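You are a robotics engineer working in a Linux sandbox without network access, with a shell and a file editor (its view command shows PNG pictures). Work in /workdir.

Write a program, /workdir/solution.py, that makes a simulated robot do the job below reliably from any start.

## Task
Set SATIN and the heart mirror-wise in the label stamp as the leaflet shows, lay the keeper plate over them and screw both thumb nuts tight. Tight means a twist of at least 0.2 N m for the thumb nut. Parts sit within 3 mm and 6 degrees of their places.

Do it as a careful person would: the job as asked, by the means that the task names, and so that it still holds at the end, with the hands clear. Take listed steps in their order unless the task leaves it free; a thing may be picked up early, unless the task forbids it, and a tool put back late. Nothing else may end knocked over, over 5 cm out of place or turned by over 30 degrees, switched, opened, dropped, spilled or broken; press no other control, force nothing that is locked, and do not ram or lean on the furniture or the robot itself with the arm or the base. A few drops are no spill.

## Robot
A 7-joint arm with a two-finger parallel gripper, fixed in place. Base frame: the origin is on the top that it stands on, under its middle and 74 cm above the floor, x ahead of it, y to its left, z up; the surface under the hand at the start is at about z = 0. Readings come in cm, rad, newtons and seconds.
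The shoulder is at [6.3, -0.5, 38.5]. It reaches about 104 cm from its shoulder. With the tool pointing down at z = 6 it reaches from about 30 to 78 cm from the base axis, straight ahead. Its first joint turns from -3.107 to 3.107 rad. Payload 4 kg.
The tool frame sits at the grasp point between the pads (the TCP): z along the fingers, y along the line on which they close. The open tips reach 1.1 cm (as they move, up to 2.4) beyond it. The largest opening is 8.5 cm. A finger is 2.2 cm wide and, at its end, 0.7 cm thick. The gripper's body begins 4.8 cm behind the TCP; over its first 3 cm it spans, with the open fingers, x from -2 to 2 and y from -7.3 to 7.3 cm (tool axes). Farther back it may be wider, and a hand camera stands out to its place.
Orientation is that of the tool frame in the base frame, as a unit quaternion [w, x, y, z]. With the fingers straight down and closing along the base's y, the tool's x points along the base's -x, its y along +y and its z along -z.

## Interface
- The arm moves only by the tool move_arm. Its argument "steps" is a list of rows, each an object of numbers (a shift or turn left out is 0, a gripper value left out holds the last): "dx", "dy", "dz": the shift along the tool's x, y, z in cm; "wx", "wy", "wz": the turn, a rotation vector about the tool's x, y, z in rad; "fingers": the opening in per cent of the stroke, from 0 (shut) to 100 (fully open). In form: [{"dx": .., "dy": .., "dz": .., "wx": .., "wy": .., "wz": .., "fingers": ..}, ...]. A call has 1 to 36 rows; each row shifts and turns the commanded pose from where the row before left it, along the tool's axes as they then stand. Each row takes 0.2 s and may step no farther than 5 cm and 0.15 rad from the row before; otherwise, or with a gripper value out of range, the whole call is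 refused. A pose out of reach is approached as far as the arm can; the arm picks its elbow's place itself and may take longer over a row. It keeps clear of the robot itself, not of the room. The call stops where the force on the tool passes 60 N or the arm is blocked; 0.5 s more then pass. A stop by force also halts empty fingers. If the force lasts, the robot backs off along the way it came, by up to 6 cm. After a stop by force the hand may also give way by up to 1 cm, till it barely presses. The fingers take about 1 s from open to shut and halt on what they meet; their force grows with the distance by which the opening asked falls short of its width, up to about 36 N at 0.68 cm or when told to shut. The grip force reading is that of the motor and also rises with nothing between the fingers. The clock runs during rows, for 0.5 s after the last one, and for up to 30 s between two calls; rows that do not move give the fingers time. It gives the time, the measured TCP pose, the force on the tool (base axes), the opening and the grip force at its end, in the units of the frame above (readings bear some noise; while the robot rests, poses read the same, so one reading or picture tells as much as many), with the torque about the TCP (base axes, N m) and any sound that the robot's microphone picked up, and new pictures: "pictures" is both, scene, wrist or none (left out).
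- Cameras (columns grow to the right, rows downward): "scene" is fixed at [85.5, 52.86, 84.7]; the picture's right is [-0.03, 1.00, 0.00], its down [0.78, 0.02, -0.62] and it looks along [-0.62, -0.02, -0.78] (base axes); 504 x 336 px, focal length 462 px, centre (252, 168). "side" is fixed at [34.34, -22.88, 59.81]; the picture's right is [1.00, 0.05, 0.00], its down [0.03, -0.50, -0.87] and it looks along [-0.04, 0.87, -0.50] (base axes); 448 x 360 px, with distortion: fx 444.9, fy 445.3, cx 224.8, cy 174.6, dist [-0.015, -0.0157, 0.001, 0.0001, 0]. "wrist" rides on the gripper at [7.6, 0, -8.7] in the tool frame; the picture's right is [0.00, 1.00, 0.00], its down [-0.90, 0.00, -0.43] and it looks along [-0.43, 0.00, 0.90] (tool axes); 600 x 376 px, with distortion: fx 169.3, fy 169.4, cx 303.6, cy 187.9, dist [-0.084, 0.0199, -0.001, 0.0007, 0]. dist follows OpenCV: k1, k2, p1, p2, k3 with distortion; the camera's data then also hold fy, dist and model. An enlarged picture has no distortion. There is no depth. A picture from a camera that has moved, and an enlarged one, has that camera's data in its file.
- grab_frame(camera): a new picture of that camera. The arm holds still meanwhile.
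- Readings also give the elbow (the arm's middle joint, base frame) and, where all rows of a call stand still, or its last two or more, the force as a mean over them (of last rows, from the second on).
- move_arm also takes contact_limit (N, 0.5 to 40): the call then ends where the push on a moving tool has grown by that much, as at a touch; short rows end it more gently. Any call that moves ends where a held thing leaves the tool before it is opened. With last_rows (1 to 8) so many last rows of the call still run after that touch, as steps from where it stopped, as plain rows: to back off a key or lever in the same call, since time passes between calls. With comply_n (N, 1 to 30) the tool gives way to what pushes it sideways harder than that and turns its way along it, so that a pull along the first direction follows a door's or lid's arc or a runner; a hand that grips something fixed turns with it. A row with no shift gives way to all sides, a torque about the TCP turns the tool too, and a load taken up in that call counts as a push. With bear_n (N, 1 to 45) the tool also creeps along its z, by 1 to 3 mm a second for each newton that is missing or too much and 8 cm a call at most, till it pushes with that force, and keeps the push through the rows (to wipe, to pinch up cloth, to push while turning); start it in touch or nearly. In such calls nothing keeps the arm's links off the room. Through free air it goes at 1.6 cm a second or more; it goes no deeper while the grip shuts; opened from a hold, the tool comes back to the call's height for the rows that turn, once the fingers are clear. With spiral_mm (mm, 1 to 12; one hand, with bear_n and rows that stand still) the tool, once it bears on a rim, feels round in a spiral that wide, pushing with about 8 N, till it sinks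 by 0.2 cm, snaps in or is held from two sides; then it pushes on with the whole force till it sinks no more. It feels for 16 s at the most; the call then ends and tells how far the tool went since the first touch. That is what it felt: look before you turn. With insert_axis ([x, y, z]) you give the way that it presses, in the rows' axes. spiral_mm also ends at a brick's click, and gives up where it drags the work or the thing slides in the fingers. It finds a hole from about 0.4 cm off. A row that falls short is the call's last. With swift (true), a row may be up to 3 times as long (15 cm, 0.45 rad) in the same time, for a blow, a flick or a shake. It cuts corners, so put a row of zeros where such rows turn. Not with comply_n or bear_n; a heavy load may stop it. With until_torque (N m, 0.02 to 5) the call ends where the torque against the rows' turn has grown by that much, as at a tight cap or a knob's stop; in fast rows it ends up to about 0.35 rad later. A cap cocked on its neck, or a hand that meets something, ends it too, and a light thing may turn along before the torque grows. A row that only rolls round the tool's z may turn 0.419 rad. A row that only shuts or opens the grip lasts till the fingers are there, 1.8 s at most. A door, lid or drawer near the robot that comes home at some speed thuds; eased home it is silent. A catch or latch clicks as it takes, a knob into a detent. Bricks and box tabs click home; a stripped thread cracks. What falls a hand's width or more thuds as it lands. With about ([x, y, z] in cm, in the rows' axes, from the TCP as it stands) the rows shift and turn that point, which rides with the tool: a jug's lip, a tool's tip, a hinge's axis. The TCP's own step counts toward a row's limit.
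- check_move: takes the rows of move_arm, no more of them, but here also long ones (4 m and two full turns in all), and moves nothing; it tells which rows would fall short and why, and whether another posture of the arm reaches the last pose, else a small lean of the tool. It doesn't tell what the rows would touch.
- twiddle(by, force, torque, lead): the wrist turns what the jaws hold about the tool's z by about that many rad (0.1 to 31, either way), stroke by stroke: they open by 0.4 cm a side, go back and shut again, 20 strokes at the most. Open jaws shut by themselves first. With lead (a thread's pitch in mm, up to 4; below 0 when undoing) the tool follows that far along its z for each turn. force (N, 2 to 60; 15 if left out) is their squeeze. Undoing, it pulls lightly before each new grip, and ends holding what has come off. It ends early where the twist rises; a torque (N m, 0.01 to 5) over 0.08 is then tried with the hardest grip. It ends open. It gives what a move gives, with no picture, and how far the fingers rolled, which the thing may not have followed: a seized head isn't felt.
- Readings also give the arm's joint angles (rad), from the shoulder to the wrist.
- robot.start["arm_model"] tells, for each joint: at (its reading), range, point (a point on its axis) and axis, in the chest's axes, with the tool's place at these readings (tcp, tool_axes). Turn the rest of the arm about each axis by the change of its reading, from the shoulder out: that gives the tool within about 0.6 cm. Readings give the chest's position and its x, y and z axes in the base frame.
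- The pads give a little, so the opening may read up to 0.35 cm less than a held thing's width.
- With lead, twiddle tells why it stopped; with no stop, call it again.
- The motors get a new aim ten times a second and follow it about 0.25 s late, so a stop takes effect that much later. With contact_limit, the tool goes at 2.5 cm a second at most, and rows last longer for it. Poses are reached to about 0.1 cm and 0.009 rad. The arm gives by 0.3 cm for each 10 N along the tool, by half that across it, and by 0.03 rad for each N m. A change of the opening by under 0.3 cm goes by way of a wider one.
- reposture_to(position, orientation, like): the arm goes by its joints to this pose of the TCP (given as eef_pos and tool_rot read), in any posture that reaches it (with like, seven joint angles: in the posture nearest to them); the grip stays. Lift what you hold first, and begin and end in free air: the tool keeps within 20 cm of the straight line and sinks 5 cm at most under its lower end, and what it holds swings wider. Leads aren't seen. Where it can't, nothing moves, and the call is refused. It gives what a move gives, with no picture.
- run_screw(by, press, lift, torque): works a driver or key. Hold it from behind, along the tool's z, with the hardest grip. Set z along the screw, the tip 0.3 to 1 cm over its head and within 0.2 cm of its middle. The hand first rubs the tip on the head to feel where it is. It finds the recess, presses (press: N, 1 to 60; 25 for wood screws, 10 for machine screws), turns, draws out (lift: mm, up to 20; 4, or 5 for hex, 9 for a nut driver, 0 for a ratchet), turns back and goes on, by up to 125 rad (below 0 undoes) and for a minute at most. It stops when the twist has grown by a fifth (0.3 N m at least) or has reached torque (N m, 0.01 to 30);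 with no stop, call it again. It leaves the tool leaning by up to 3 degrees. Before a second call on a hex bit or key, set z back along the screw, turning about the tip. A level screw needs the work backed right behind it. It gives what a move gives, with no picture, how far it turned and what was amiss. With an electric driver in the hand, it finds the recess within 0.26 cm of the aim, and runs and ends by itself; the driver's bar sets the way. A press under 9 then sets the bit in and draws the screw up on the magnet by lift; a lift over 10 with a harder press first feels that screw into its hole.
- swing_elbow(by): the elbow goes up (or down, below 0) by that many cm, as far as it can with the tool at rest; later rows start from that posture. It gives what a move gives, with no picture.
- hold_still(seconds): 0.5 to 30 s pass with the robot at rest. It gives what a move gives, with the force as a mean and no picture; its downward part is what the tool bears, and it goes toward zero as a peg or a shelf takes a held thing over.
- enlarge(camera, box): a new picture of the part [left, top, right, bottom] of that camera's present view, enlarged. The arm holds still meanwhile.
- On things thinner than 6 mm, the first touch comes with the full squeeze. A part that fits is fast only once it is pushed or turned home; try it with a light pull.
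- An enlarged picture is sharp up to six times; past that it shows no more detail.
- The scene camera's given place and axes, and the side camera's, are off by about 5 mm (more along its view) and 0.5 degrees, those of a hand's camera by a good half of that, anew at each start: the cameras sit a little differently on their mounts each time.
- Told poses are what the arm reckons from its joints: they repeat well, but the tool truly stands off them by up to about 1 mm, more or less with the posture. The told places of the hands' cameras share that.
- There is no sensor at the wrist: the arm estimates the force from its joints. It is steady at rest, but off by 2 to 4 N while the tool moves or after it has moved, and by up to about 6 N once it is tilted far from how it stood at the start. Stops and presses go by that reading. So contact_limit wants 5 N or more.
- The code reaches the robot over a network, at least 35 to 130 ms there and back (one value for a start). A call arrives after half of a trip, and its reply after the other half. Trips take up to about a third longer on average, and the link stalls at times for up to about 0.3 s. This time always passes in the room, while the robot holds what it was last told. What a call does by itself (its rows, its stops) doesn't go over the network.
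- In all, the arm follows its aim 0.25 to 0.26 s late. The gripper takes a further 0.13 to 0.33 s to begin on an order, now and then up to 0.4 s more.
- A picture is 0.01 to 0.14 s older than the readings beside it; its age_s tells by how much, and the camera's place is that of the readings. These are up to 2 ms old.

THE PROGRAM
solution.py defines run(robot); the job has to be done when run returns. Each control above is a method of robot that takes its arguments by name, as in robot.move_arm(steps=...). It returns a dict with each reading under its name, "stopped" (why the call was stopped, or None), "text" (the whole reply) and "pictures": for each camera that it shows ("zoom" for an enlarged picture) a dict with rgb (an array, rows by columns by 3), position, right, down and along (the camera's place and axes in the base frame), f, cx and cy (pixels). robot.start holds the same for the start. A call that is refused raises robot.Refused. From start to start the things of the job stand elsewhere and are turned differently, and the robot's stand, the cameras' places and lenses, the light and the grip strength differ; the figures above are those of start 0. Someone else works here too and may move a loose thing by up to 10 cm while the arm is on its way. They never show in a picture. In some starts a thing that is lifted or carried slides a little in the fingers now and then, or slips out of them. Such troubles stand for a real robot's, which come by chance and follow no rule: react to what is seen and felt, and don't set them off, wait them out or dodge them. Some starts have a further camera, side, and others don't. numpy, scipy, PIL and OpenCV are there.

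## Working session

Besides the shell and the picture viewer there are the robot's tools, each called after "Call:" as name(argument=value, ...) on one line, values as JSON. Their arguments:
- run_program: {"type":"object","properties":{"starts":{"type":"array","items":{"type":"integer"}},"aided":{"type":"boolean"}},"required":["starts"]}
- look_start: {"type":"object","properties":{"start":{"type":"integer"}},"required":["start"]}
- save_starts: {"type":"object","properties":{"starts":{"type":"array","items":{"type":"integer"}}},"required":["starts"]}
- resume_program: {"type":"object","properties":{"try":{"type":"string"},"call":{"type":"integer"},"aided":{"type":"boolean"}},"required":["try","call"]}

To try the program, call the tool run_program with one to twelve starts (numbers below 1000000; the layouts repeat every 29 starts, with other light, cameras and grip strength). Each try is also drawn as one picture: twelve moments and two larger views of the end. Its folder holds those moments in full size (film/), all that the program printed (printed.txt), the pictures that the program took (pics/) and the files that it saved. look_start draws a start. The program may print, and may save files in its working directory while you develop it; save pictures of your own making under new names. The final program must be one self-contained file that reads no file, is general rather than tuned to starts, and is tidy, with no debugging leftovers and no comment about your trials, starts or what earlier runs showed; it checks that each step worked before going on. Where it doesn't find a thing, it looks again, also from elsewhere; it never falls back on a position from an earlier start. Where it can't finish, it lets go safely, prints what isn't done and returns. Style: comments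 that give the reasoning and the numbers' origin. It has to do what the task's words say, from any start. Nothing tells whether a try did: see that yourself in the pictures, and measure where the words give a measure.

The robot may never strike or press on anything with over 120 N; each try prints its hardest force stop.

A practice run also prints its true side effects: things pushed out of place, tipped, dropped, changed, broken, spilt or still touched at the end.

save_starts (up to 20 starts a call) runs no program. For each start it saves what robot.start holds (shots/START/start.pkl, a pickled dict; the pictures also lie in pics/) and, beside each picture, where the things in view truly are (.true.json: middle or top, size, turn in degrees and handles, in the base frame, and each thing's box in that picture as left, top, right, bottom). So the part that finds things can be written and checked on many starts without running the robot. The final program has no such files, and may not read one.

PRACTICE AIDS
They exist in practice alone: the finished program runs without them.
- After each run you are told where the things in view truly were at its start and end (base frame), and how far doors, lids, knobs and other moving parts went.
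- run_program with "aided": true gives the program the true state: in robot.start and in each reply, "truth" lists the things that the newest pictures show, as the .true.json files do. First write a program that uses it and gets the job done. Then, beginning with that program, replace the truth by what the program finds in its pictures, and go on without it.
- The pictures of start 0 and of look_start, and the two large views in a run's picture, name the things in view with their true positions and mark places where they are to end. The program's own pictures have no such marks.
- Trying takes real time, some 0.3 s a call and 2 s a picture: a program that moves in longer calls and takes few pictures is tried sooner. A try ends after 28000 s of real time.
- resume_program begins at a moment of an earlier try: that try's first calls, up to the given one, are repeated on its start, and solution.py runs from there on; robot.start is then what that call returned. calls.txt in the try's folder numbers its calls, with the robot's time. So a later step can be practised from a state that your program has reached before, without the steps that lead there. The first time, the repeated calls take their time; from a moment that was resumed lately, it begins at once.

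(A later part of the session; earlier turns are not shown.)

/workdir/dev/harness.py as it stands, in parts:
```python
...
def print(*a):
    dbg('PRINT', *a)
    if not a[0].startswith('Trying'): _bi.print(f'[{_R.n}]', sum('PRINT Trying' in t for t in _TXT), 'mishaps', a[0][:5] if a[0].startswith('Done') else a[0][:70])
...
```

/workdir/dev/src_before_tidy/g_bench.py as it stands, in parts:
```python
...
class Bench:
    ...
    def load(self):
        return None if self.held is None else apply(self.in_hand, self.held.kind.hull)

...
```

Call:
run_program(starts=[1000,1001,1002,1003,1004,1005,1006,1007,1008,1009,1010,1011])

```text
start 1000: the program ran to its end; ended at 1036 s after 429 calls; force stops 0; side effects: none; picture: runs/017_start1000/film.png
truly, at the start (base frame, cm): type holder middle [45.0, 21.4, 3.9], turned 31.0 degrees; letter s block middle [63.1, 14.1, 2.7], turned 81.0 degrees; letter a block middle [68.2, 15.0, 2.7], turned -91.0 degrees; letter t block middle [65.8, 23.2, 2.7], turned -59.0 degrees; letter i block middle [77.6, 17.0, 2.7], turned 28.0 degrees; letter n block middle [58.9, 32.8, 2.7], turned -154.0 degrees; heart block middle [70.0, 30.6, 2.7], turned 101.0 degrees; keeper plate middle [44.7, -5.9, 2.7], turned -134.0 degrees; thumb nut middle [66.2, 4.4, 2.0], turned -155.0 degrees; thumb nut middle [56.2, -8.0, 2.0], turned -89.0 degrees
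truly, at the end (base frame, cm): type holder middle [47.0, 19.3, 3.9], turned 31.0 degrees; letter s block middle [50.5, 21.5, 4.3], turned 31.0 degrees; letter a block middle [49.1, 20.6, 4.3], turned 31.0 degrees; letter t block middle [47.7, 19.8, 4.3], turned 32.0 degrees; letter i block middle [46.4, 18.9, 4.3], turned 32.0 degrees; letter n block middle [45.0, 18.1, 4.3], turned -148.0 degrees; heart block middle [43.7, 17.2, 4.3], turned 32.0 degrees; keeper plate middle [47.0, 19.3, 5.0], turned -148.0 degrees; thumb nut middle [52.7, 22.8, 6.1], turned -72.0 degrees; thumb nut middle [41.3, 15.8, 6.1], turned -150.0 degrees; stamp kit board middle [63.6, 3.7, 1.2], turned -134.0 degrees; stamp leaflet middle [76.9, -8.9, 14.5], turned -134.0 degrees
Done: SATIN and the heart are set, the keeper plate is on and both thumb nuts are tight.

start 1001: the program ran to its end; ended at 1090 s after 451 calls; force stops 0; side effects: none; picture: runs/017_start1001/film.png
truly, at the start (base frame, cm): type holder middle [60.5, 2.3, 3.9], turned 129.0 degrees; letter s block middle [56.9, 23.5, 2.7], turned -16.0 degrees; letter a block middle [63.4, 38.0, 2.7], turned 54.0 degrees; letter t block middle [48.2, 24.8, 2.7], turned 165.0 degrees; letter i block middle [81.9, 15.5, 2.7], turned -1.0 degrees; letter n block middle [57.7, -5.0, 2.7], turned 167.0 degrees; heart block middle [60.2, 28.7, 2.7], turned 100.0 degrees; keeper plate middle [46.7, -6.1, 2.7], turned -135.0 degrees; thumb nut middle [73.1, 8.1, 2.0], turned 13.0 degrees; thumb nut middle [30.4, -8.8, 2.0], turned -62.0 degrees; stamp kit board middle [65.8, 3.1, 1.2], turned -135.0 degrees; stamp leaflet middle [78.8, -10.0, 14.5], turned -135.0 degrees
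truly, at the end (base frame, cm): type holder middle [60.5, 2.3, 3.9], turned 129.0 degrees; letter s block middle [58.0, 5.5, 4.3], turned -51.0 degrees; letter a block middle [59.0, 4.2, 4.3], turned 129.0 degrees; letter t block middle [60.0, 3.0, 4.3], turned 129.0 degrees; letter i block middle [61.0, 1.8, 4.3], turned -51.0 degrees; letter n block middle [62.0, 0.5, 4.3], turned -51.0 degrees; heart block middle [63.1, -0.8, 4.3], turned 129.0 degrees; keeper plate middle [60.6, 2.3, 5.0], turned 129.0 degrees; thumb nut middle [56.3, 7.5, 6.1], turned 32.0 degrees; thumb nut middle [64.7, -2.9, 6.1], turned -53.0 degrees; stamp kit board middle [65.8, 3.1, 1.2], turned -135.0 degrees; stamp leaflet middle [78.8, -10.0, 14.5], turned -135.0 degrees
Trying again: the S block slipped out of the fingers.
Trying again: the heart block slipped out of the fingers.
Trying again: the heart block slipped out of the fingers.
Done: SATIN and the heart are set, the keeper plate is on and both thumb nuts are tight.

start 1002: the program ran to its end; ended at 1007 s after 387 calls; force stops 0; side effects: none; picture: runs/017_start1002/film.png
truly, at the start (base frame, cm): type holder middle [38.4, 25.8, 3.9], turned 174.0 degrees; letter s block middle [25.2, 27.5, 2.7], turned -12.0 degrees; letter a block middle [56.1, 19.6, 2.7], turned 99.0 degrees; letter t block middle [19.7, 23.4, 2.7], turned -50.0 degrees; letter i block middle [23.1, 45.7, 2.7], turned -160.0 degrees; letter n block middle [45.5, 39.1, 2.7], turned 158.0 degrees; heart block middle [63.6, 25.3, 2.7], turned -104.0 degrees; keeper plate middle [72.2, 37.4, 2.7], turned 0.0 degrees; thumb nut middle [72.0, 44.2, 2.0], turned -137.0 degrees; thumb nut middle [62.9, 19.0, 2.0], turned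 124.0 degrees
truly, at the end (base frame, cm): type holder middle [38.3, 25.7, 3.9], turned 175.0 degrees; letter s block middle [34.3, 26.1, 4.3], turned -6.0 degrees; letter a block middle [35.9, 26.0, 4.3], turned 174.0 degrees; letter t block middle [37.5, 25.8, 4.3], turned 174.0 degrees; letter i block middle [39.1, 25.7, 4.3], turned 175.0 degrees; letter n block middle [40.7, 25.5, 4.3], turned 175.0 degrees; heart block middle [42.3, 25.4, 4.3], turned 174.0 degrees; keeper plate middle [38.4, 25.8, 5.1], turned -6.0 degrees; thumb nut middle [31.7, 26.4, 6.1], turned -36.0 degrees; thumb nut middle [45.0, 25.1, 6.1], turned 59.0 degrees; stamp kit board middle [52.2, 44.3, 1.2], turned 0.0 degrees; red scrunchie middle [8.6, 31.0, 1.4], its own corners [[7.0, 28.7, 1.4], [10.6, 29.0, 1.3], [10.3, 33.4, 1.3], [7.0, 33.3, 1.4]], 71% lying open; ribbon reel middle [8.6, 40.0, 1.5], turned 0.0 degrees; stamp leaflet middle [52.2, 62.7, 14.5], turned 0.0 degrees; order tray middle [4.5, 35.5, 0.6], turned 0.0 degrees; pink hair claw middle [0.4, 31.0, 1.9], turned 0.0 degrees
Trying again: the I block slipped out of the fingers.
Done: SATIN and the heart are set, the keeper plate is on and both thumb nuts are tight.

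start 1003: the program ran to its end; ended at 1033 s after 423 calls; force stops 0; side effects: none; picture: runs/017_start1003/film.png
truly, at the start (base frame, cm): type holder middle [54.5, 14.2, 3.9], turned 0.0 degrees; letter s block middle [44.3, 23.1, 2.7], turned -68.0 degrees; letter a block middle [33.1, 32.7, 2.7], turned 179.0 degrees; letter t block middle [63.7, 22.6, 2.7], turned 167.0 degrees; letter i block middle [53.4, 37.4, 2.7], turned -23.0 degrees; letter n block middle [27.8, 24.7, 2.7], turned 35.0 degrees; heart block middle [30.8, 40.3, 2.7], turned -15.0 degrees; keeper plate middle [72.4, 33.9, 2.7], turned 2.0 degrees; thumb nut middle [48.5, 32.5, 2.0], turned -140.0 degrees; thumb nut middle [77.0, 42.5, 2.0], turned 167.0 degrees; ribbon reel middle [8.6, 40.0, 1.5], turned 0.0 degrees; red scrunchie middle [8.6, 31.0, 1.4], its own corners [[7.0, 28.7, 1.4], [10.6, 29.0, 1.3], [10.3, 33.4, 1.3], [7.0, 33.3, 1.4]], 71% lying open; stamp leaflet middle [51.7, 58.7, 14.5], turned 2.0 degrees; order tray middle [4.5, 35.5, 0.6], turned 0.0 degrees; hair pin tin middle [0.4, 40.0, 1.4], turned 0.0 degrees; stamp kit board middle [52.2, 40.4, 1.2], turned 2.0 degrees
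truly, at the end (base frame, cm): type holder middle [54.5, 14.2, 3.9], turned 0.0 degrees; letter s block middle [58.5, 14.2, 4.3], turned 180.0 degrees; letter a block middle [56.9, 14.2, 4.3], turned 0.0 degrees; letter t block middle [55.3, 14.2, 4.3], turned 0.0 degrees; letter i block middle [53.7, 14.2, 4.3], turned 0.0 degrees; letter n block middle [52.1, 14.2, 4.3], turned 0.0 degrees; heart block middle [50.5, 14.2, 4.3], turned 0.0 degrees; keeper plate middle [54.6, 14.2, 5.0], turned 0.0 degrees; thumb nut middle [47.8, 14.2, 6.1], turned 132.0 degrees; thumb nut middle [61.2, 14.2, 6.1], turned 153.0 degrees; stamp kit board middle [52.3, 40.4, 1.2], turned 2.0 degrees; stamp leaflet middle [51.7, 58.7, 14.5], turned 2.0 degrees; teal scrunchie middle [95.8, 18.5, 1.4], its own corners [[93.3, 17.3, 1.5], [97.5, 16.1, 1.3], [97.8, 20.5, 1.3], [93.2, 19.8, 1.4]], 71% lying open
Done: SATIN and the heart are set, the keeper plate is on and both thumb nuts are tight.

start 1004: the program ran to its end; ended at 1050 s after 405 calls; force stops 0; side effects: none; picture: runs/017_start1004/film.png
truly, at the start (base frame, cm): type holder middle [64.0, -7.2, 3.9], turned -67.0 degrees; letter s block middle [40.3, 7.7, 2.7], turned 39.0 degrees; letter a block middle [37.7, -5.3, 2.7], turned -101.0 degrees; letter t block middle [33.6, -3.6, 2.7], turned 75.0 degrees; letter i block middle [56.1, 10.8, 2.7], turned 176.0 degrees; letter n block middle [51.6, -27.1, 2.7], turned -70.0 degrees; heart block middle [33.6, 13.8, 1.7], turned -132.0 degrees; keeper plate middle [77.3, -25.2, 2.7], turned -45.0 degrees; thumb nut middle [61.9, -30.2, 2.0], turned 121.0 degrees; thumb nut middle [46.5, -15.3, 2.0], turned 147.0 degrees; stamp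 leaflet middle [81.3, 6.8, 14.5], turned -45.0 degrees; stamp kit board middle [68.2, -6.1, 1.2], turned -45.0 degrees; ribbon reel middle [34.4, 22.2, 1.5], turned -45.0 degrees; red scrunchie middle [28.0, 15.9, 1.4], its own corners [[25.2, 15.4, 1.4], [28.0, 13.0, 1.3], [30.9, 16.3, 1.3], [28.4, 18.6, 1.4]], 71% lying open
truly, at the end (base frame, cm): type holder middle [64.0, -7.2, 3.9], turned -67.0 degrees; letter s block middle [65.6, -10.9, 4.3], turned -67.0 degrees; letter a block middle [65.0, -9.4, 4.3], turned -67.0 degrees; letter t block middle [64.4, -8.0, 4.3], turned -67.0 degrees; letter i block middle [63.7, -6.5, 4.3], turned 113.0 degrees; letter n block middle [63.1, -5.0, 4.3], turned -67.0 degrees; heart block middle [62.5, -3.5, 4.3], turned -67.0 degrees; keeper plate middle [64.1, -7.2, 5.0], turned -67.0 degrees; thumb nut middle [66.6, -13.4, 6.1], turned 95.0 degrees; thumb nut middle [61.4, -1.0, 6.1], turned 166.0 degrees; stamp kit board middle [68.2, -6.1, 1.2], turned -45.0 degrees; stamp leaflet middle [81.3, 6.8, 14.5], turned -45.0 degrees; ribbon reel middle [34.4, 22.2, 1.5], turned -45.0 degrees; red scrunchie middle [28.0, 15.9, 1.4], its own corners [[25.2, 15.4, 1.4], [28.0, 13.0, 1.3], [30.9, 16.3, 1.3], [28.4, 18.6, 1.4]], 71% lying open
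Done: SATIN and the heart are set, the keeper plate is on and both thumb nuts are tight.

start 1005: the program ran to its end; ended at 1222 s after 518 calls; force stops 0; side effects: none; picture: runs/017_start1005/film.png
truly, at the start (base frame, cm): type holder middle [60.9, 23.2, 3.9], turned -7.0 degrees; letter s block middle [37.4, 30.2, 2.7], turned 129.0 degrees; letter a block middle [36.9, 42.0, 2.7], turned -133.0 degrees; letter t block middle [46.9, 34.4, 2.7], turned -56.0 degrees; letter i block middle [26.1, 39.8, 2.7], turned -81.0 degrees; letter n block middle [33.8, 24.2, 2.7], turned 103.0 degrees; heart block middle [41.8, 28.0, 2.7], turned -26.0 degrees; keeper plate middle [77.0, 31.5, 2.7], turned 0.0 degrees; thumb nut middle [80.5, 12.5, 2.0], turned 163.0 degrees; thumb nut middle [65.7, 14.4, 2.0], turned -55.0 degrees; ribbon reel middle [13.6, 35.0, 1.5], turned 0.0 degrees; red scrunchie middle [13.6, 26.0, 1.4], its own corners [[12.0, 23.7, 1.4], [15.6, 24.0, 1.3], [15.3, 28.4, 1.3], [12.0, 28.3, 1.4]], 71% lying open; order tray middle [9.5, 30.5, 0.6], turned 0.0 degrees; hair pin tin middle [5.4, 35.0, 1.4], turned 0.0 degrees; pink hair claw middle [5.4, 26.0, 1.9], turned 0.0 degrees; stamp leaflet middle [57.0, 56.9, 14.5], turned 0.0 degrees
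truly, at the end (base frame, cm): type holder middle [60.9, 23.2, 3.9], turned -7.0 degrees; letter s block middle [64.9, 22.8, 4.3], turned -7.0 degrees; letter a block middle [63.4, 23.0, 4.3], turned -7.0 degrees; letter t block middle [61.8, 23.1, 4.3], turned -7.0 degrees; letter i block middle [60.2, 23.3, 4.3], turned 173.0 degrees; letter n block middle [58.6, 23.5, 4.3], turned -7.0 degrees; heart block middle [57.0, 23.7, 4.3], turned -7.0 degrees; keeper plate middle [61.0, 23.3, 5.0], turned -6.0 degrees; thumb nut middle [67.6, 22.4, 6.1], turned 160.0 degrees; thumb nut middle [54.3, 24.0, 6.1], turned -105.0 degrees; stamp kit board middle [57.0, 38.5, 1.2], turned 0.0 degrees; stamp leaflet middle [57.0, 56.9, 14.5], turned 0.0 degrees; teal scrunchie middle [100.8, 13.5, 1.4], its own corners [[98.3, 12.3, 1.5], [102.5, 11.1, 1.3], [102.8, 15.5, 1.3], [98.2, 14.8, 1.4]], 71% lying open
Trying again: the S block slipped out of the fingers.
Trying again: the block slipped out of the fingers.
Trying again: the T block slipped out of the fingers.
Done: SATIN and the heart are set, the keeper plate is on and both thumb nuts are tight.

start 1006: the program ran to its end; ended at 1134 s after 449 calls; force stops 0; side effects: none; picture: runs/017_start1006/film.png
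truly, at the start (base frame, cm): type holder middle [69.1, 27.6, 3.9], turned 44.0 degrees; letter s block middle [54.1, 30.6, 2.7], turned -34.0 degrees; letter a block middle [72.9, 19.7, 2.7], turned 145.0 degrees; letter t block middle [89.2, 30.3, 2.7], turned -157.0 degrees; letter i block middle [69.9, 14.7, 2.7], turned 144.0 degrees; letter n block middle [63.8, 39.1, 2.7], turned -132.0 degrees; heart block middle [48.5, 17.1, 2.7], turned -112.0 degrees; keeper plate middle [52.6, 0.6, 2.7], turned -132.0 degrees; thumb nut middle [75.6, 8.5, 2.0], turned 59.0 degrees; thumb nut middle [42.2, -3.2, 2.0], turned -66.0 degrees; teal scrunchie middle [23.1, -3.0, 1.4], its own corners [[24.0, -0.4, 1.5], [20.2, -2.6, 1.3], [23.1, -5.8, 1.3], [25.9, -2.1, 1.4]], 71% lying open
truly, at the end (base frame, cm): type holder middle [62.3, 26.6, 3.9], turned 44.0 degrees; letter s block middle [65.2, 29.5, 4.3], turned 44.0 degrees; letter a block middle [64.1, 28.3, 4.3], turned 44.0 degrees; letter t block middle [62.9, 27.2, 4.3], turned 44.0 degrees; letter i block middle [61.8, 26.1, 4.3], turned -136.0 degrees; letter n block middle [60.6, 25.0, 4.3], turned -136.0 degrees; heart block middle [59.5, 23.9, 4.3], turned 44.0 degrees; keeper plate middle [62.3, 26.6, 5.0], turned -137.0 degrees; thumb nut middle [57.5, 22.0, 6.1], turned 62.0 degrees; thumb nut middle [67.1, 31.3, 6.1], turned -109.0 degrees; stamp kit board middle [71.3, 10.7, 1.2], turned -132.0 degrees; stamp leaflet middle [84.9, -1.6, 14.5], turned -132.0 degrees; red scrunchie middle [93.6, 49.8, 1.4], its own corners [[93.2, 52.6, 1.4], [90.8, 49.8, 1.3], [94.1, 46.9, 1.3], [96.4, 49.3, 1.4]], 71% lying open; ribbon reel middle [100.0, 43.4, 1.5], turned -135.0 degrees
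Trying again: the T block slipped out of the fingers.
Trying again: the fingers missed the N block.
Trying again: the thumb nut slipped out of the fingers.
Done: SATIN and the heart are set, the keeper plate is on and both thumb nuts are tight.

start 1007: the program ran to its end; ended at 1143 s after 458 calls; force stops 0; side effects: none; picture: runs/017_start1007/film.png
truly, at the start (base frame, cm): type holder middle [51.6, 17.5, 3.9], turned -176.0 degrees; letter s block middle [22.0, 46.4, 2.7], turned 45.0 degrees; letter a block middle [13.5, 45.3, 2.7], turned -104.0 degrees; letter t block middle [32.9, 20.0, 2.7], turned 171.0 degrees; letter i block middle [41.9, 38.7, 2.7], turned 70.0 degrees; letter n block middle [45.0, 26.4, 2.7], turned 31.0 degrees; heart block middle [34.8, 42.1, 2.7], turned 58.0 degrees; keeper plate middle [62.8, 36.9, 2.7], turned 1.0 degrees; thumb nut middle [69.2, 29.2, 2.0], turned 141.0 degrees; thumb nut middle [36.5, 19.5, 2.0], turned -83.0 degrees; stamp kit board middle [42.7, 43.6, 1.2], turned 1.0 degrees
truly, at the end (base frame, cm): type holder middle [51.5, 19.5, 3.9], turned -176.0 degrees; letter s block middle [47.5, 19.2, 4.3], turned 4.0 degrees; letter a block middle [49.1, 19.3, 4.3], turned -176.0 degrees; letter t block middle [50.7, 19.4, 4.3], turned -176.0 degrees; letter i block middle [52.3, 19.5, 4.3], turned 5.0 degrees; letter n block middle [53.9, 19.6, 4.3], turned 5.0 degrees; heart block middle [55.6, 19.8, 4.3], turned -176.0 degrees; keeper plate middle [51.6, 19.5, 5.0], turned 3.0 degrees; thumb nut middle [58.2, 20.0, 6.1], turned 116.0 degrees; thumb nut middle [44.9, 19.0, 6.1], turned -85.0 degrees; stamp kit board middle [42.7, 43.6, 1.2], turned 1.0 degrees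; teal scrunchie middle [85.8, 18.5, 1.4], its own corners [[83.3, 17.3, 1.5], [87.5, 16.1, 1.3], [87.8, 20.5, 1.3], [83.2, 19.8, 1.4]], 71% lying open; small dish middle [90.0, 18.5, 0.5], turned 0.0 degrees; stamp leaflet middle [42.4, 61.9, 14.5], turned 1.0 degrees
Done: SATIN and the heart are set, the keeper plate is on and both thumb nuts are tight.

start 1008: the program ran to its end; ended at 682 s after 380 calls; force stops 0; side effects: none; picture: runs/017_start1008/film.png
truly, at the start (base frame, cm): type holder middle [60.6, 23.3, 3.9], turned 74.0 degrees; letter s block middle [58.1, 38.9, 2.7], turned 51.0 degrees; letter a block middle [44.6, 20.2, 2.7], turned 179.0 degrees; letter t block middle [45.8, 31.2, 2.7], turned 115.0 degrees; letter i block middle [46.2, 38.4, 2.7], turned -73.0 degrees; letter n block middle [35.1, 25.9, 2.7], turned -160.0 degrees; heart block middle [51.5, 27.7, 2.7], turned -12.0 degrees; keeper plate middle [76.5, 29.3, 2.7], turned -2.0 degrees; thumb nut middle [75.3, 15.0, 2.0], turned -126.0 degrees; thumb nut middle [87.6, 19.9, 2.0], turned -153.0 degrees
truly, at the end (base frame, cm): type holder middle [60.6, 23.3, 3.9], turned 74.0 degrees; letter s block middle [61.8, 27.2, 4.3], turned 74.0 degrees; letter a block middle [61.3, 25.7, 4.3], turned 74.0 degrees; letter t block middle [60.9, 24.1, 4.3], turned 74.0 degrees; letter i block middle [60.4, 22.6, 4.3], turned -106.0 degrees; letter n block middle [59.9, 21.1, 4.3], turned -106.0 degrees; heart block middle [59.5, 19.5, 4.3], turned 73.0 degrees; keeper plate middle [60.6, 23.4, 5.1], turned 73.0 degrees; thumb nut middle [62.5, 29.8, 6.8], turned -112.0 degrees; thumb nut middle [71.8, 16.7, 2.4], turned 57.0 degrees; stamp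 kit board middle [56.8, 37.0, 1.2], turned -2.0 degrees; teal scrunchie middle [100.8, 13.5, 1.4], its own corners [[98.3, 12.3, 1.5], [102.5, 11.1, 1.3], [102.8, 15.5, 1.3], [98.2, 14.8, 1.4]], 71% lying open; stamp leaflet middle [57.4, 55.3, 14.5], turned -2.0 degrees; small dish middle [105.0, 13.5, 0.5], turned 0.0 degrees; brown hair claw middle [109.2, 13.5, 1.9], turned 8.0 degrees
Trying again: the T block slipped out of the fingers.
Trying again: the thumb nut slipped out of the fingers.
Trying again: the thumb nut is no longer where it was.
Trying again: the thumb nut is no longer where it was.
Trying again: the thumb nut is no longer where it was.
Trying again: the thumb nut is no longer where it was.
Trying again: the thumb nut is no longer where it was.
Trying again: the thumb nut is no longer where it was.
Trying again: the thumb nut is no longer where it was.
Trying again: the thumb nut is no longer where it was.
Trying again: the thumb nut is no longer where it was.
Trying again: the thumb nut is no longer where it was.
Trying again: the thumb nut is no longer where it was.
Stopped: the thumb nut is no longer where it was. Not done: put a thumb nut on, screw a thumb nut tight, screw a thumb nut tight.

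start 1009: the program ran to its end; ended at 1161 s after 455 calls; force stops 0; side effects: none; picture: runs/017_start1009/film.png
truly, at the start (base frame, cm): type holder middle [36.9, 55.8, 3.9], turned -83.0 degrees; letter s block middle [-4.4, 44.6, 2.7], turned 72.0 degrees; letter a block middle [49.4, 58.6, 2.7], turned -33.0 degrees; letter t block middle [8.3, 42.6, 2.7], turned -63.0 degrees; letter i block middle [26.4, 65.7, 2.7], turned -23.0 degrees; letter n block middle [24.2, 59.7, 2.7], turned 114.0 degrees; heart block middle [2.5, 31.5, 1.6], turned -44.0 degrees; keeper plate middle [39.3, 76.7, 2.7], turned 45.0 degrees; thumb nut middle [28.9, 40.5, 2.0], turned -165.0 degrees; thumb nut middle [19.5, 66.7, 2.0], turned 76.0 degrees; stamp kit board middle [20.2, 67.5, 1.2], turned 45.0 degrees; red scrunchie middle [-1.7, 27.9, 1.4], its own corners [[-1.3, 25.2, 1.4], [1.1, 27.9, 1.3], [-2.2, 30.9, 1.3], [-4.5, 28.4, 1.4]], 70% lying open; ribbon reel middle [-8.1, 34.4, 1.5], turned 45.0 degrees; stamp leaflet middle [7.2, 80.5, 14.5], turned 45.0 degrees; order tray middle [-7.8, 28.3, 0.6], turned 45.0 degrees; pink hair claw middle [-7.5, 22.2, 1.9], turned 45.0 degrees
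truly, at the end (base frame, cm): type holder middle [36.9, 55.8, 3.9], turned -83.0 degrees; letter s block middle [37.4, 51.8, 4.3], turned 97.0 degrees; letter a block middle [37.2, 53.3, 4.3], turned -83.0 degrees; letter t block middle [37.0, 54.9, 4.3], turned -83.0 degrees; letter i block middle [36.8, 56.5, 4.3], turned -83.0 degrees; letter n block middle [36.6, 58.1, 4.3], turned 97.0 degrees; heart block middle [36.4, 59.8, 4.3], turned -84.0 degrees; keeper plate middle [36.9, 55.8, 5.0], turned 96.0 degrees; thumb nut middle [36.1, 62.4, 6.1], turned 168.0 degrees; thumb nut middle [37.7, 49.1, 6.1], turned 52.0 degrees; stamp kit board middle [20.2, 67.5, 1.2], turned 45.0 degrees; stamp leaflet middle [7.2, 80.5, 14.5], turned 45.0 degrees; teal scrunchie middle [68.8, 80.8, 1.4], its own corners [[67.9, 78.1, 1.5], [71.7, 80.3, 1.3], [68.8, 83.6, 1.3], [66.1, 79.9, 1.4]], 71% lying open
Trying again: the T block slipped out of the fingers.
Done: SATIN and the heart are set, the keeper plate is on and both thumb nuts are tight.

start 1010: the program ran to its end; ended at 1120 s after 448 calls; force stops 0; side effects: none; picture: runs/017_start1010/film.png
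truly, at the start (base frame, cm): type holder middle [57.6, -1.6, 3.9], turned -99.0 degrees; letter s block middle [57.5, 27.0, 2.7], turned -28.0 degrees; letter a block middle [76.6, 25.5, 2.7], turned -105.0 degrees; letter t block middle [43.2, 17.3, 2.7], turned -154.0 degrees; letter i block middle [58.7, 32.6, 2.7], turned 77.0 degrees; letter n block middle [49.6, 20.2, 2.7], turned -94.0 degrees; heart block middle [47.4, 15.8, 2.7], turned -91.0 degrees; keeper plate middle [36.9, -12.8, 2.7], turned -136.0 degrees; thumb nut middle [25.6, -15.6, 2.0], turned -104.0 degrees; thumb nut middle [45.7, -14.9, 2.0], turned -55.0 degrees; stamp leaflet middle [68.9, -17.3, 14.5], turned -136.0 degrees; stamp kit board middle [56.2, -4.0, 1.2], turned -136.0 degrees
truly, at the end (base frame, cm): type holder middle [57.6, -1.6, 3.9], turned -99.0 degrees; letter s block middle [57.0, -5.6, 4.3], turned 81.0 degrees; letter a block middle [57.2, -4.0, 4.3], turned -99.0 degrees; letter t block middle [57.5, -2.5, 4.3], turned -99.0 degrees; letter i block middle [57.7, -0.9, 4.3], turned 81.0 degrees; letter n block middle [58.0, 0.7, 4.3], turned -100.0 degrees; heart block middle [58.3, 2.3, 4.3], turned -100.0 degrees; keeper plate middle [57.6, -1.6, 5.0], turned -100.0 degrees; thumb nut middle [56.6, -8.2, 6.1], turned -53.0 degrees; thumb nut middle [58.7, 5.0, 6.1], turned -82.0 degrees; stamp kit board middle [56.2, -4.0, 1.2], turned -136.0 degrees; stamp leaflet middle [68.9, -17.3, 14.5], turned -136.0 degrees; ribbon reel middle [85.8, 29.3, 1.5], turned -135.0 degrees; red scrunchie middle [79.5, 35.7, 1.4], its own corners [[79.0, 38.4, 1.4], [76.7, 35.7, 1.3], [79.9, 32.7, 1.3], [82.3, 35.2, 1.4]], 71% lying open; order tray middle [85.6, 35.4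, 0.6], turned -135.0 degrees
Trying again: the thumb nut slipped out of the fingers.
Trying again: the thumb nut slipped out of the fingers.
Done: SATIN and the heart are set, the keeper plate is on and both thumb nuts are tight.

start 1011: the program ran to its end; ended at 516 s after 183 calls; force stops 0; side effects: none; picture: runs/017_start1011/film.png
truly, at the start (base frame, cm): type holder middle [56.3, 10.0, 3.8], turned -65.0 degrees; letter s block middle [19.2, 33.1, 1.6], turned 73.0 degrees; letter a block middle [57.7, 39.0, 2.7], turned -95.0 degrees; letter t block middle [27.5, 38.5, 2.7], turned -82.0 degrees; letter i block middle [33.1, 27.0, 2.7], turned 106.0 degrees; letter n block middle [38.4, 26.5, 2.7], turned -100.0 degrees; heart block middle [19.5, 25.8, 1.2], turned 9.0 degrees; keeper plate middle [78.0, 30.2, 2.7], turned 0.0 degrees; thumb nut middle [51.6, 27.1, 2.0], turned 108.0 degrees; thumb nut middle [65.2, 41.8, 2.0], turned -10.0 degrees; stamp kit board middle [58.0, 37.3, 1.2], turned 0.0 degrees; red scrunchie middle [13.5, 26.0, 1.4], its own corners [[11.9, 23.8, 1.4], [15.5, 24.0, 1.3], [15.3, 28.4, 1.3], [11.9, 28.3, 1.4]], 72% lying open
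truly, at the end (base frame, cm): type holder middle [56.3, 10.0, 3.8], turned -65.0 degrees; letter s block middle [19.2, 33.1, 1.6], turned 73.0 degrees; letter a block middle [57.7, 39.0, 2.7], turned -95.0 degrees; letter t block middle [27.5, 38.5, 2.7], turned -82.0 degrees; letter i block middle [33.1, 27.0, 2.7], turned 106.0 degrees; letter n block middle [38.4, 26.5, 2.7], turned -100.0 degrees; heart block middle [19.5, 25.8, 1.2], turned 9.0 degrees; keeper plate middle [78.0, 30.2, 2.7], turned 0.0 degrees; thumb nut middle [51.6, 27.1, 2.0], turned 108.0 degrees; thumb nut middle [65.2, 41.8, 2.0], turned -10.0 degrees; stamp kit board middle [58.0, 37.3, 1.2], turned 0.0 degrees; stamp leaflet middle [58.1, 55.7, 14.5], turned 0.0 degrees; teal scrunchie middle [100.8, 13.5, 1.4], its own corners [[98.3, 12.3, 1.5], [102.5, 11.1, 1.3], [102.8, 15.5, 1.3], [98.2, 14.8, 1.4]], 71% lying open
Trying again: the arm falls short of where it is sent.
Trying again: the arm falls short of where it is sent.
Trying again: the arm falls short of where it is sent.
Trying again: the arm falls short of where it is sent.
Trying again: the arm falls short of where it is sent.
Trying again: the arm falls short of where it is sent.
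Trying again: the arm falls short of where it is sent.
Trying again: the arm falls short of where it is sent.
Trying again: the arm falls short of where it is sent.
Trying again: the arm falls short of where it is sent.
Trying again: the arm falls short of where it is sent.
Trying again: the arm falls short of where it is sent.
Trying again: the arm falls short of where it is sent.
Trying again: the arm falls short of where it is sent.
Trying again: the arm falls short of where it is sent.
Trying again: the arm falls short of where it is sent.
Trying again: the arm falls short of where it is sent.
Trying again: the arm falls short of where it is sent.
Trying again: the arm falls short of where it is sent.
Trying again: the arm falls short of where it is sent.
Trying again: the arm falls short of where it is sent.
Trying again: the arm falls short of where it is sent.
Stopped: the arm falls short of where it is sent. Not done: set the S block, set the A block, set the T block, set the I block, set the N block, set the heart block, lay the keeper plate, put a thumb nut on, put a thumb nut on, screw a thumb nut tight, screw a thumb nut tight.
```

```bash
cd /workdir; ls runs/017_start1011 runs/017_start1011/pics | head -20; ls runs/017_start1011/pics | wc -l; head -c 1500 runs/017_start1011/calls.txt; echo; sed -n '30,80p' runs/017_start1011/calls.txt | cut -c1-260
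```

```text
runs/017_start1011:
calls.txt
film
film.png
pics
printed.txt
solution.py

runs/017_start1011/pics:
000_scene.json
000_scene.png
000_side.json
000_side.png
000_wrist.json
000_wrist.png
002_zoom.json
002_zoom.png
005_zoom.json
005_zoom.png
007_zoom.json
54
1 3.4 s move_arm
2 3.5 s enlarge
3 6.0 s move_arm
4 6.1 s enlarge
5 8.7 s move_arm
6 8.8 s enlarge
7 11.1 s move_arm
8 11.2 s enlarge
9 15.4 s move_arm
10 15.4 s enlarge
11 17.9 s move_arm
12 17.9 s enlarge
13 27.5 s move_arm
14 27.6 s enlarge
15 33.8 s move_arm
16 33.9 s enlarge
17 38.3 s move_arm
18 38.4 s enlarge
19 50.1 s move_arm
20 50.2 s enlarge
21 54.2 s move_arm
22 54.3 s enlarge
23 58.7 s move_arm
24 58.8 s enlarge
25 66.8 s move_arm
26 66.8 s enlarge
27 70.0 s move_arm
28 70.1 s enlarge
29 72.8 s move_arm
30 72.9 s enlarge
31 74.5 s move_arm
32 74.6 s enlarge
33 76.9 s move_arm
34 77.0 s enlarge
35 84.7 s move_arm
36 84.8 s enlarge
37 92.7 s move_arm
38 94.1 s move_arm
39 94.2 s enlarge
40 107.0 s move_arm
41 107.1 s enlarge
42 113.9 s move_arm
43 114.0 s enlarge
44 121.8 s move_arm
45 121.8 s enlarge
46 142.2 s move_arm
47 142.2 s enlarge
48 144.6 s move_arm
49 144.7 s enlarge
50 156.5 s move_arm
51 159.1 s hold_still
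52 160.0 s move_arm
53 162.6 s hold_still
54 163.5 s move_arm
55 166.1 s hold_still
56 173.0 s move_arm
57 175.6 s hold_still
58 176.6 s move_arm
59 179.2 s hold_still
60 180.1 s move_arm
61 182.7 s hold_still
62 189.3 s move_arm
63 191.9 s hold_still
64 192.9 s move_arm
65 195.5 s hold_still
66 196.4 s move_arm
67 199.0 s hold_still
68 205.6 s move_arm
69 208.2 s hold_still
70 209.2 s move_arm
71 211.8 s hold_still
72 212.7 s move_arm
73 215.3 s hold_still
74 222.1 s move_arm
75 224.7 s hold_still
76 225.6 s move_arm
77 228.2 s hold_still
78 229.2 s
30 72.9 s enlarge
31 74.5 s move_arm
32 74.6 s enlarge
33 76.9 s move_arm
34 77.0 s enlarge
35 84.7 s move_arm
36 84.8 s enlarge
37 92.7 s move_arm
38 94.1 s move_arm
39 94.2 s enlarge
40 107.0 s move_arm
41 107.1 s enlarge
42 113.9 s move_arm
43 114.0 s enlarge
44 121.8 s move_arm
45 121.8 s enlarge
46 142.2 s move_arm
47 142.2 s enlarge
48 144.6 s move_arm
49 144.7 s enlarge
50 156.5 s move_arm
51 159.1 s hold_still
52 160.0 s move_arm
53 162.6 s hold_still
54 163.5 s move_arm
55 166.1 s hold_still
56 173.0 s move_arm
57 175.6 s hold_still
58 176.6 s move_arm
59 179.2 s hold_still
60 180.1 s move_arm
61 182.7 s hold_still
62 189.3 s move_arm
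63 191.9 s hold_still
64 192.9 s move_arm
65 195.5 s hold_still
66 196.4 s move_arm
67 199.0 s hold_still
68 205.6 s move_arm
69 208.2 s hold_still
70 209.2 s move_arm
71 211.8 s hold_still
72 212.7 s move_arm
73 215.3 s hold_still
74 222.1 s move_arm
75 224.7 s hold_still
76 225.6 s move_arm
77 228.2 s hold_still
78 229.2 s move_arm
79 231.7 s hold_still
80 238.7 s move_arm
```

View /workdir/runs/017_start1011/film.png

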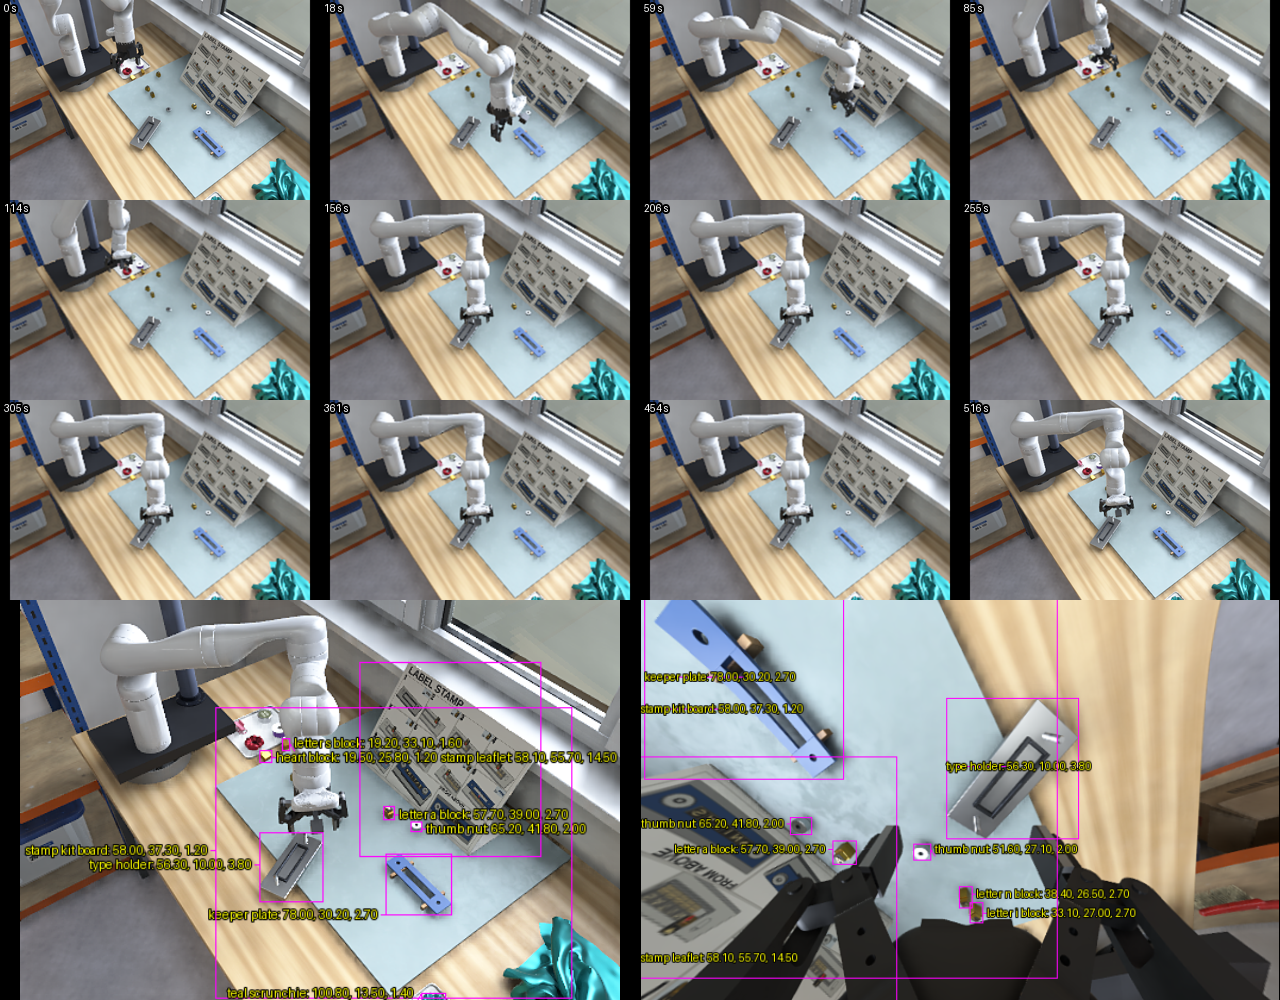

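```bash
cd /workdir && cat > solution.py <<'EOF'
import numpy as np
def run(robot):
    s = robot.start
    print(s.get('text'))
    print({k: v for k, v in s.items() if k not in ('pictures', 'text', 'arm_model')})
    r = robot.hold_still(seconds=1)
    print(r['text'])
EOF
```

```text
(no output)
```

Call:
resume_program(try="017_start1011", call=50)

```text
start 1011: the program ran to its end; ended at 158 s after 1 calls; force stops 0; side effects: none; picture: runs/018_start1011/film.png
truly, at the start (base frame, cm): type holder middle [56.3, 10.0, 3.8], turned -65.0 degrees; letter s block middle [19.2, 33.1, 1.6], turned 73.0 degrees; letter a block middle [57.7, 39.0, 2.7], turned -95.0 degrees; letter t block middle [27.5, 38.5, 2.7], turned -82.0 degrees; letter i block middle [33.1, 27.0, 2.7], turned 106.0 degrees; letter n block middle [38.4, 26.5, 2.7], turned -100.0 degrees; heart block middle [19.5, 25.8, 1.2], turned 9.0 degrees; keeper plate middle [78.0, 30.2, 2.7], turned 0.0 degrees; thumb nut middle [51.6, 27.1, 2.0], turned 108.0 degrees; thumb nut middle [65.2, 41.8, 2.0], turned -10.0 degrees; stamp kit board middle [58.0, 37.3, 1.2], turned 0.0 degrees; red scrunchie middle [13.5, 26.0, 1.4], its own corners [[11.9, 23.8, 1.4], [15.5, 24.0, 1.3], [15.3, 28.4, 1.3], [11.9, 28.3, 1.4]], 72% lying open
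truly, at the end (base frame, cm): type holder middle [56.3, 10.0, 3.8], turned -65.0 degrees; letter s block middle [19.2, 33.1, 1.6], turned 73.0 degrees; letter a block middle [57.7, 39.0, 2.7], turned -95.0 degrees; letter t block middle [27.5, 38.5, 2.7], turned -82.0 degrees; letter i block middle [33.1, 27.0, 2.7], turned 106.0 degrees; letter n block middle [38.4, 26.5, 2.7], turned -100.0 degrees; heart block middle [19.5, 25.8, 1.2], turned 9.0 degrees; keeper plate middle [78.0, 30.2, 2.7], turned 0.0 degrees; thumb nut middle [51.6, 27.1, 2.0], turned 108.0 degrees; thumb nut middle [65.2, 41.8, 2.0], turned -10.0 degrees; stamp kit board middle [58.0, 37.3, 1.2], turned 0.0 degrees; stamp leaflet middle [58.1, 55.7, 14.5], turned 0.0 degrees; teal scrunchie middle [100.8, 13.5, 1.4], its own corners [[98.3, 12.3, 1.5], [102.5, 11.1, 1.3], [102.8, 15.5, 1.3], [98.2, 14.8, 1.4]], 71% lying open
clock: 156.5
eef_pos: [59.26, 14.47, 10.51]
tool_rot: [-0.008, 0.966, -0.26, -0.002]
force: [-0.2, 2.5, 0.2]
torque: [-0.15, -0.14, 0.07]
grip_width: 8.53
grasp_force: 0.1
joint angles: [0.887, 1.527, 1.646, 1.491, 1.593, -1.658, -3.061]
elbow: [33.51, 31.8, 39.71]
out of reach, approached as far as the arm can: row 20 (row 20: joint 7 at its end (1 is at the shoulder); short by 0.8 cm and 0.087 rad)
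joints allow a turn about the tool's z of: [0.0, -6.109]
chest position: [-0.01, -0.01, 38.49]
chest axes: [[1.0, 0.0, 0.0], [0.0, 1.0, 0.0], [0.0, 0.0, 1.0]]
{'stopped': None, 'clock': 156.5, 'eef_pos': [59.26, 14.47, 10.51], 'tool_rot': [-0.008, 0.966, -0.26, -0.002], 'force': [-0.2, 2.5, 0.2], 'torque': [-0.15, -0.14, 0.07], 'grip_width': 8.53, 'grasp_force': 0.1, 'joint angles': [0.887, 1.527, 1.646, 1.491, 1.593, -1.658, -3.061], 'elbow': [33.51, 31.8, 39.71], 'out of reach, approached as far as the arm can': 'row 20 (row 20: joint 7 at its end (1 is at the shoulder); short by 0.8 cm and 0.087 rad)', "joints allow a turn about the tool's z of": [0.0, -6.109], 'chest position': [-0.01, -0.01, 38.49], 'chest axes': [[1.0, 0.0, 0.0], [0.0, 1.0, 0.0], [0.0, 0.0, 1.0]]}
clock: 158.1
eef_pos: [59.27, 14.46, 10.52]
tool_rot: [-0.009, 0.966, -0.26, -0.003]
force: [-0.3, 2.2, 0.0]
mean force: [-0.29, 2.31, 0.11]
torque: [-0.1, -0.19, 0.08]
grip_width: 8.53
grasp_force: 0.1
joint angles: [0.887, 1.527, 1.644, 1.491, 1.593, -1.658, -3.061]
elbow: [33.51, 31.8, 39.71]
chest position: [-0.01, -0.01, 38.49]
chest axes: [[1.0, 0.0, 0.0], [0.0, 1.0, 0.0], [0.0, 0.0, 1.0]]
```

```bash
cd /workdir && cat > dev/joints.py <<'EOF'
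import sys, re, glob, numpy as np, ast
np.set_printoptions(precision=2, suppress=True, linewidth=200)
def joints(run):
    out = []
    for l in open(f'{run}/log.txt'):
        m = re.search(r'joint angles=(\[.*?\])', l); e = re.search(r'eef_pos=(\[.*?\])', l)
        if m: out.append((int(l.split()[0]), l.split()[1], ast.literal_eval(e.group(1)), ast.literal_eval(m.group(1))))
    return out
if __name__ == '__main__':
    for run in sorted(sum((glob.glob(a) for a in sys.argv[1:]), [])):
        try: J = np.array([j for *_, j in joints(run)])
        except Exception as e: continue
        print(run[5:], 'j3', J[:,2].min(), J[:,2].max(), 'j5', J[:,4].min(), J[:,4].max(), 'j6', J[:,5].min(), J[:,5].max(), 'j7', J[:,6].min(), J[:,6].max())
EOF
python3 dev/joints.py 'runs/016*' 'runs/015*'; python3 - <<'EOF'
import pickle, glob
s = pickle.load(open(sorted(glob.glob('/workdir/shots/*/start.pkl'))[0], 'rb'))
print(s['arm_model'])
EOF
```

```text
{'at': [0.5325, 0.57352, -0.23475, 1.52612, 0.14521, 1.05907, 2.33926], 'range': [[-3.05433, 3.05433], [-2.19911, 2.19911], [-3.05433, 3.05433], [0.03491, 2.53073], [-3.05433, 3.05433], [-2.04204, 2.04204], [-3.05433, 3.05433]], 'point': [[6.0, 0.0, -12.83], [6.27, -0.46, 0.0], [16.43, 4.78, 17.68], [25.84, 11.05, 35.43], [38.05, 24.59, 25.3], [44.46, 31.24, 20.12], [44.45, 31.26, 3.37]], 'axis': [[0.0, 0.0, 1.0], [-0.5077, 0.8615, 0.0], [-0.4675, -0.2755, -0.84], [-0.6622, 0.7387, 0.1263], [-0.606, -0.6269, 0.4896], [-0.7189, 0.6951, 0.0001], [0.0001, -0.0001, 1.0]], 'slides': [False, False, False, False, False, False, False], 'tcp': [44.44, 31.26, -10.83], 'tool_axes': [[-1.0, 0.0, 0.0001], [0.0, 1.0, 0.0001], [-0.0001, 0.0001, -1.0]]}Traceback (most recent call last):
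  File "/workdir/dev/joints.py", line 13, in <module>
    print(run[5:], 'j3', J[:,2].min(), J[:,2].max(), 'j5', J[:,4].min(), J[:,4].max(), 'j6', J[:,5].min(), J[:,5].max(), 'j7', J[:,6].min(), J[:,6].max())
                         ~^^^^^
IndexError: too many indices for array: array is 1-dimensional, but 2 were indexed
```

```bash
cd /workdir && head -3 runs/016_start5/log.txt | cut -c1-330; grep -c . runs/016_start5/log.txt; grep -n "joint" runs/016_start5/log.txt | head -2 | cut -c1-100
```

```text
0 start {} clock=0.0 eef_pos=[54.13, 5.12, 29.86] force=[0.0, 0.0, 0.0] torque=[0.0, 0.0, 0.0] grip_width=8.52 grasp_force=0.0 stopped=None joint angles=[-0.476, 0.738, -1.038, 1.518, 0.654, 1.26, 2.492]
1 move_arm {'steps': 14} clock=4.2 eef_pos=[73.13, 7.43, 26.52] force=[-0.5, 0.4, 0.7] torque=[-0.12, -0.05, -0.2] grip_width=8.52 grasp_force=0.2 stopped=None joint angles=[-0.017, 1.079, -0.513, 0.6, 0.45, 1.525, 1.15]
2 enlarge {'camera': 'wrist', 'box': [153, 13, 453, 200]} clock=None eef_pos=None force=None torque=None grip_width=None grasp_force=None stopped=None joint angles=None
493
1:0 start {} clock=0.0 eef_pos=[54.13, 5.12, 29.86] force=[0.0, 0.0, 0.0] torque=[0.0, 0.0, 0.0] gri
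2:1 move_arm {'steps': 14} clock=4.2 eef_pos=[73.13, 7.43, 26.52] force=[-0.5, 0.4, 0.7] torque=[-0.
```

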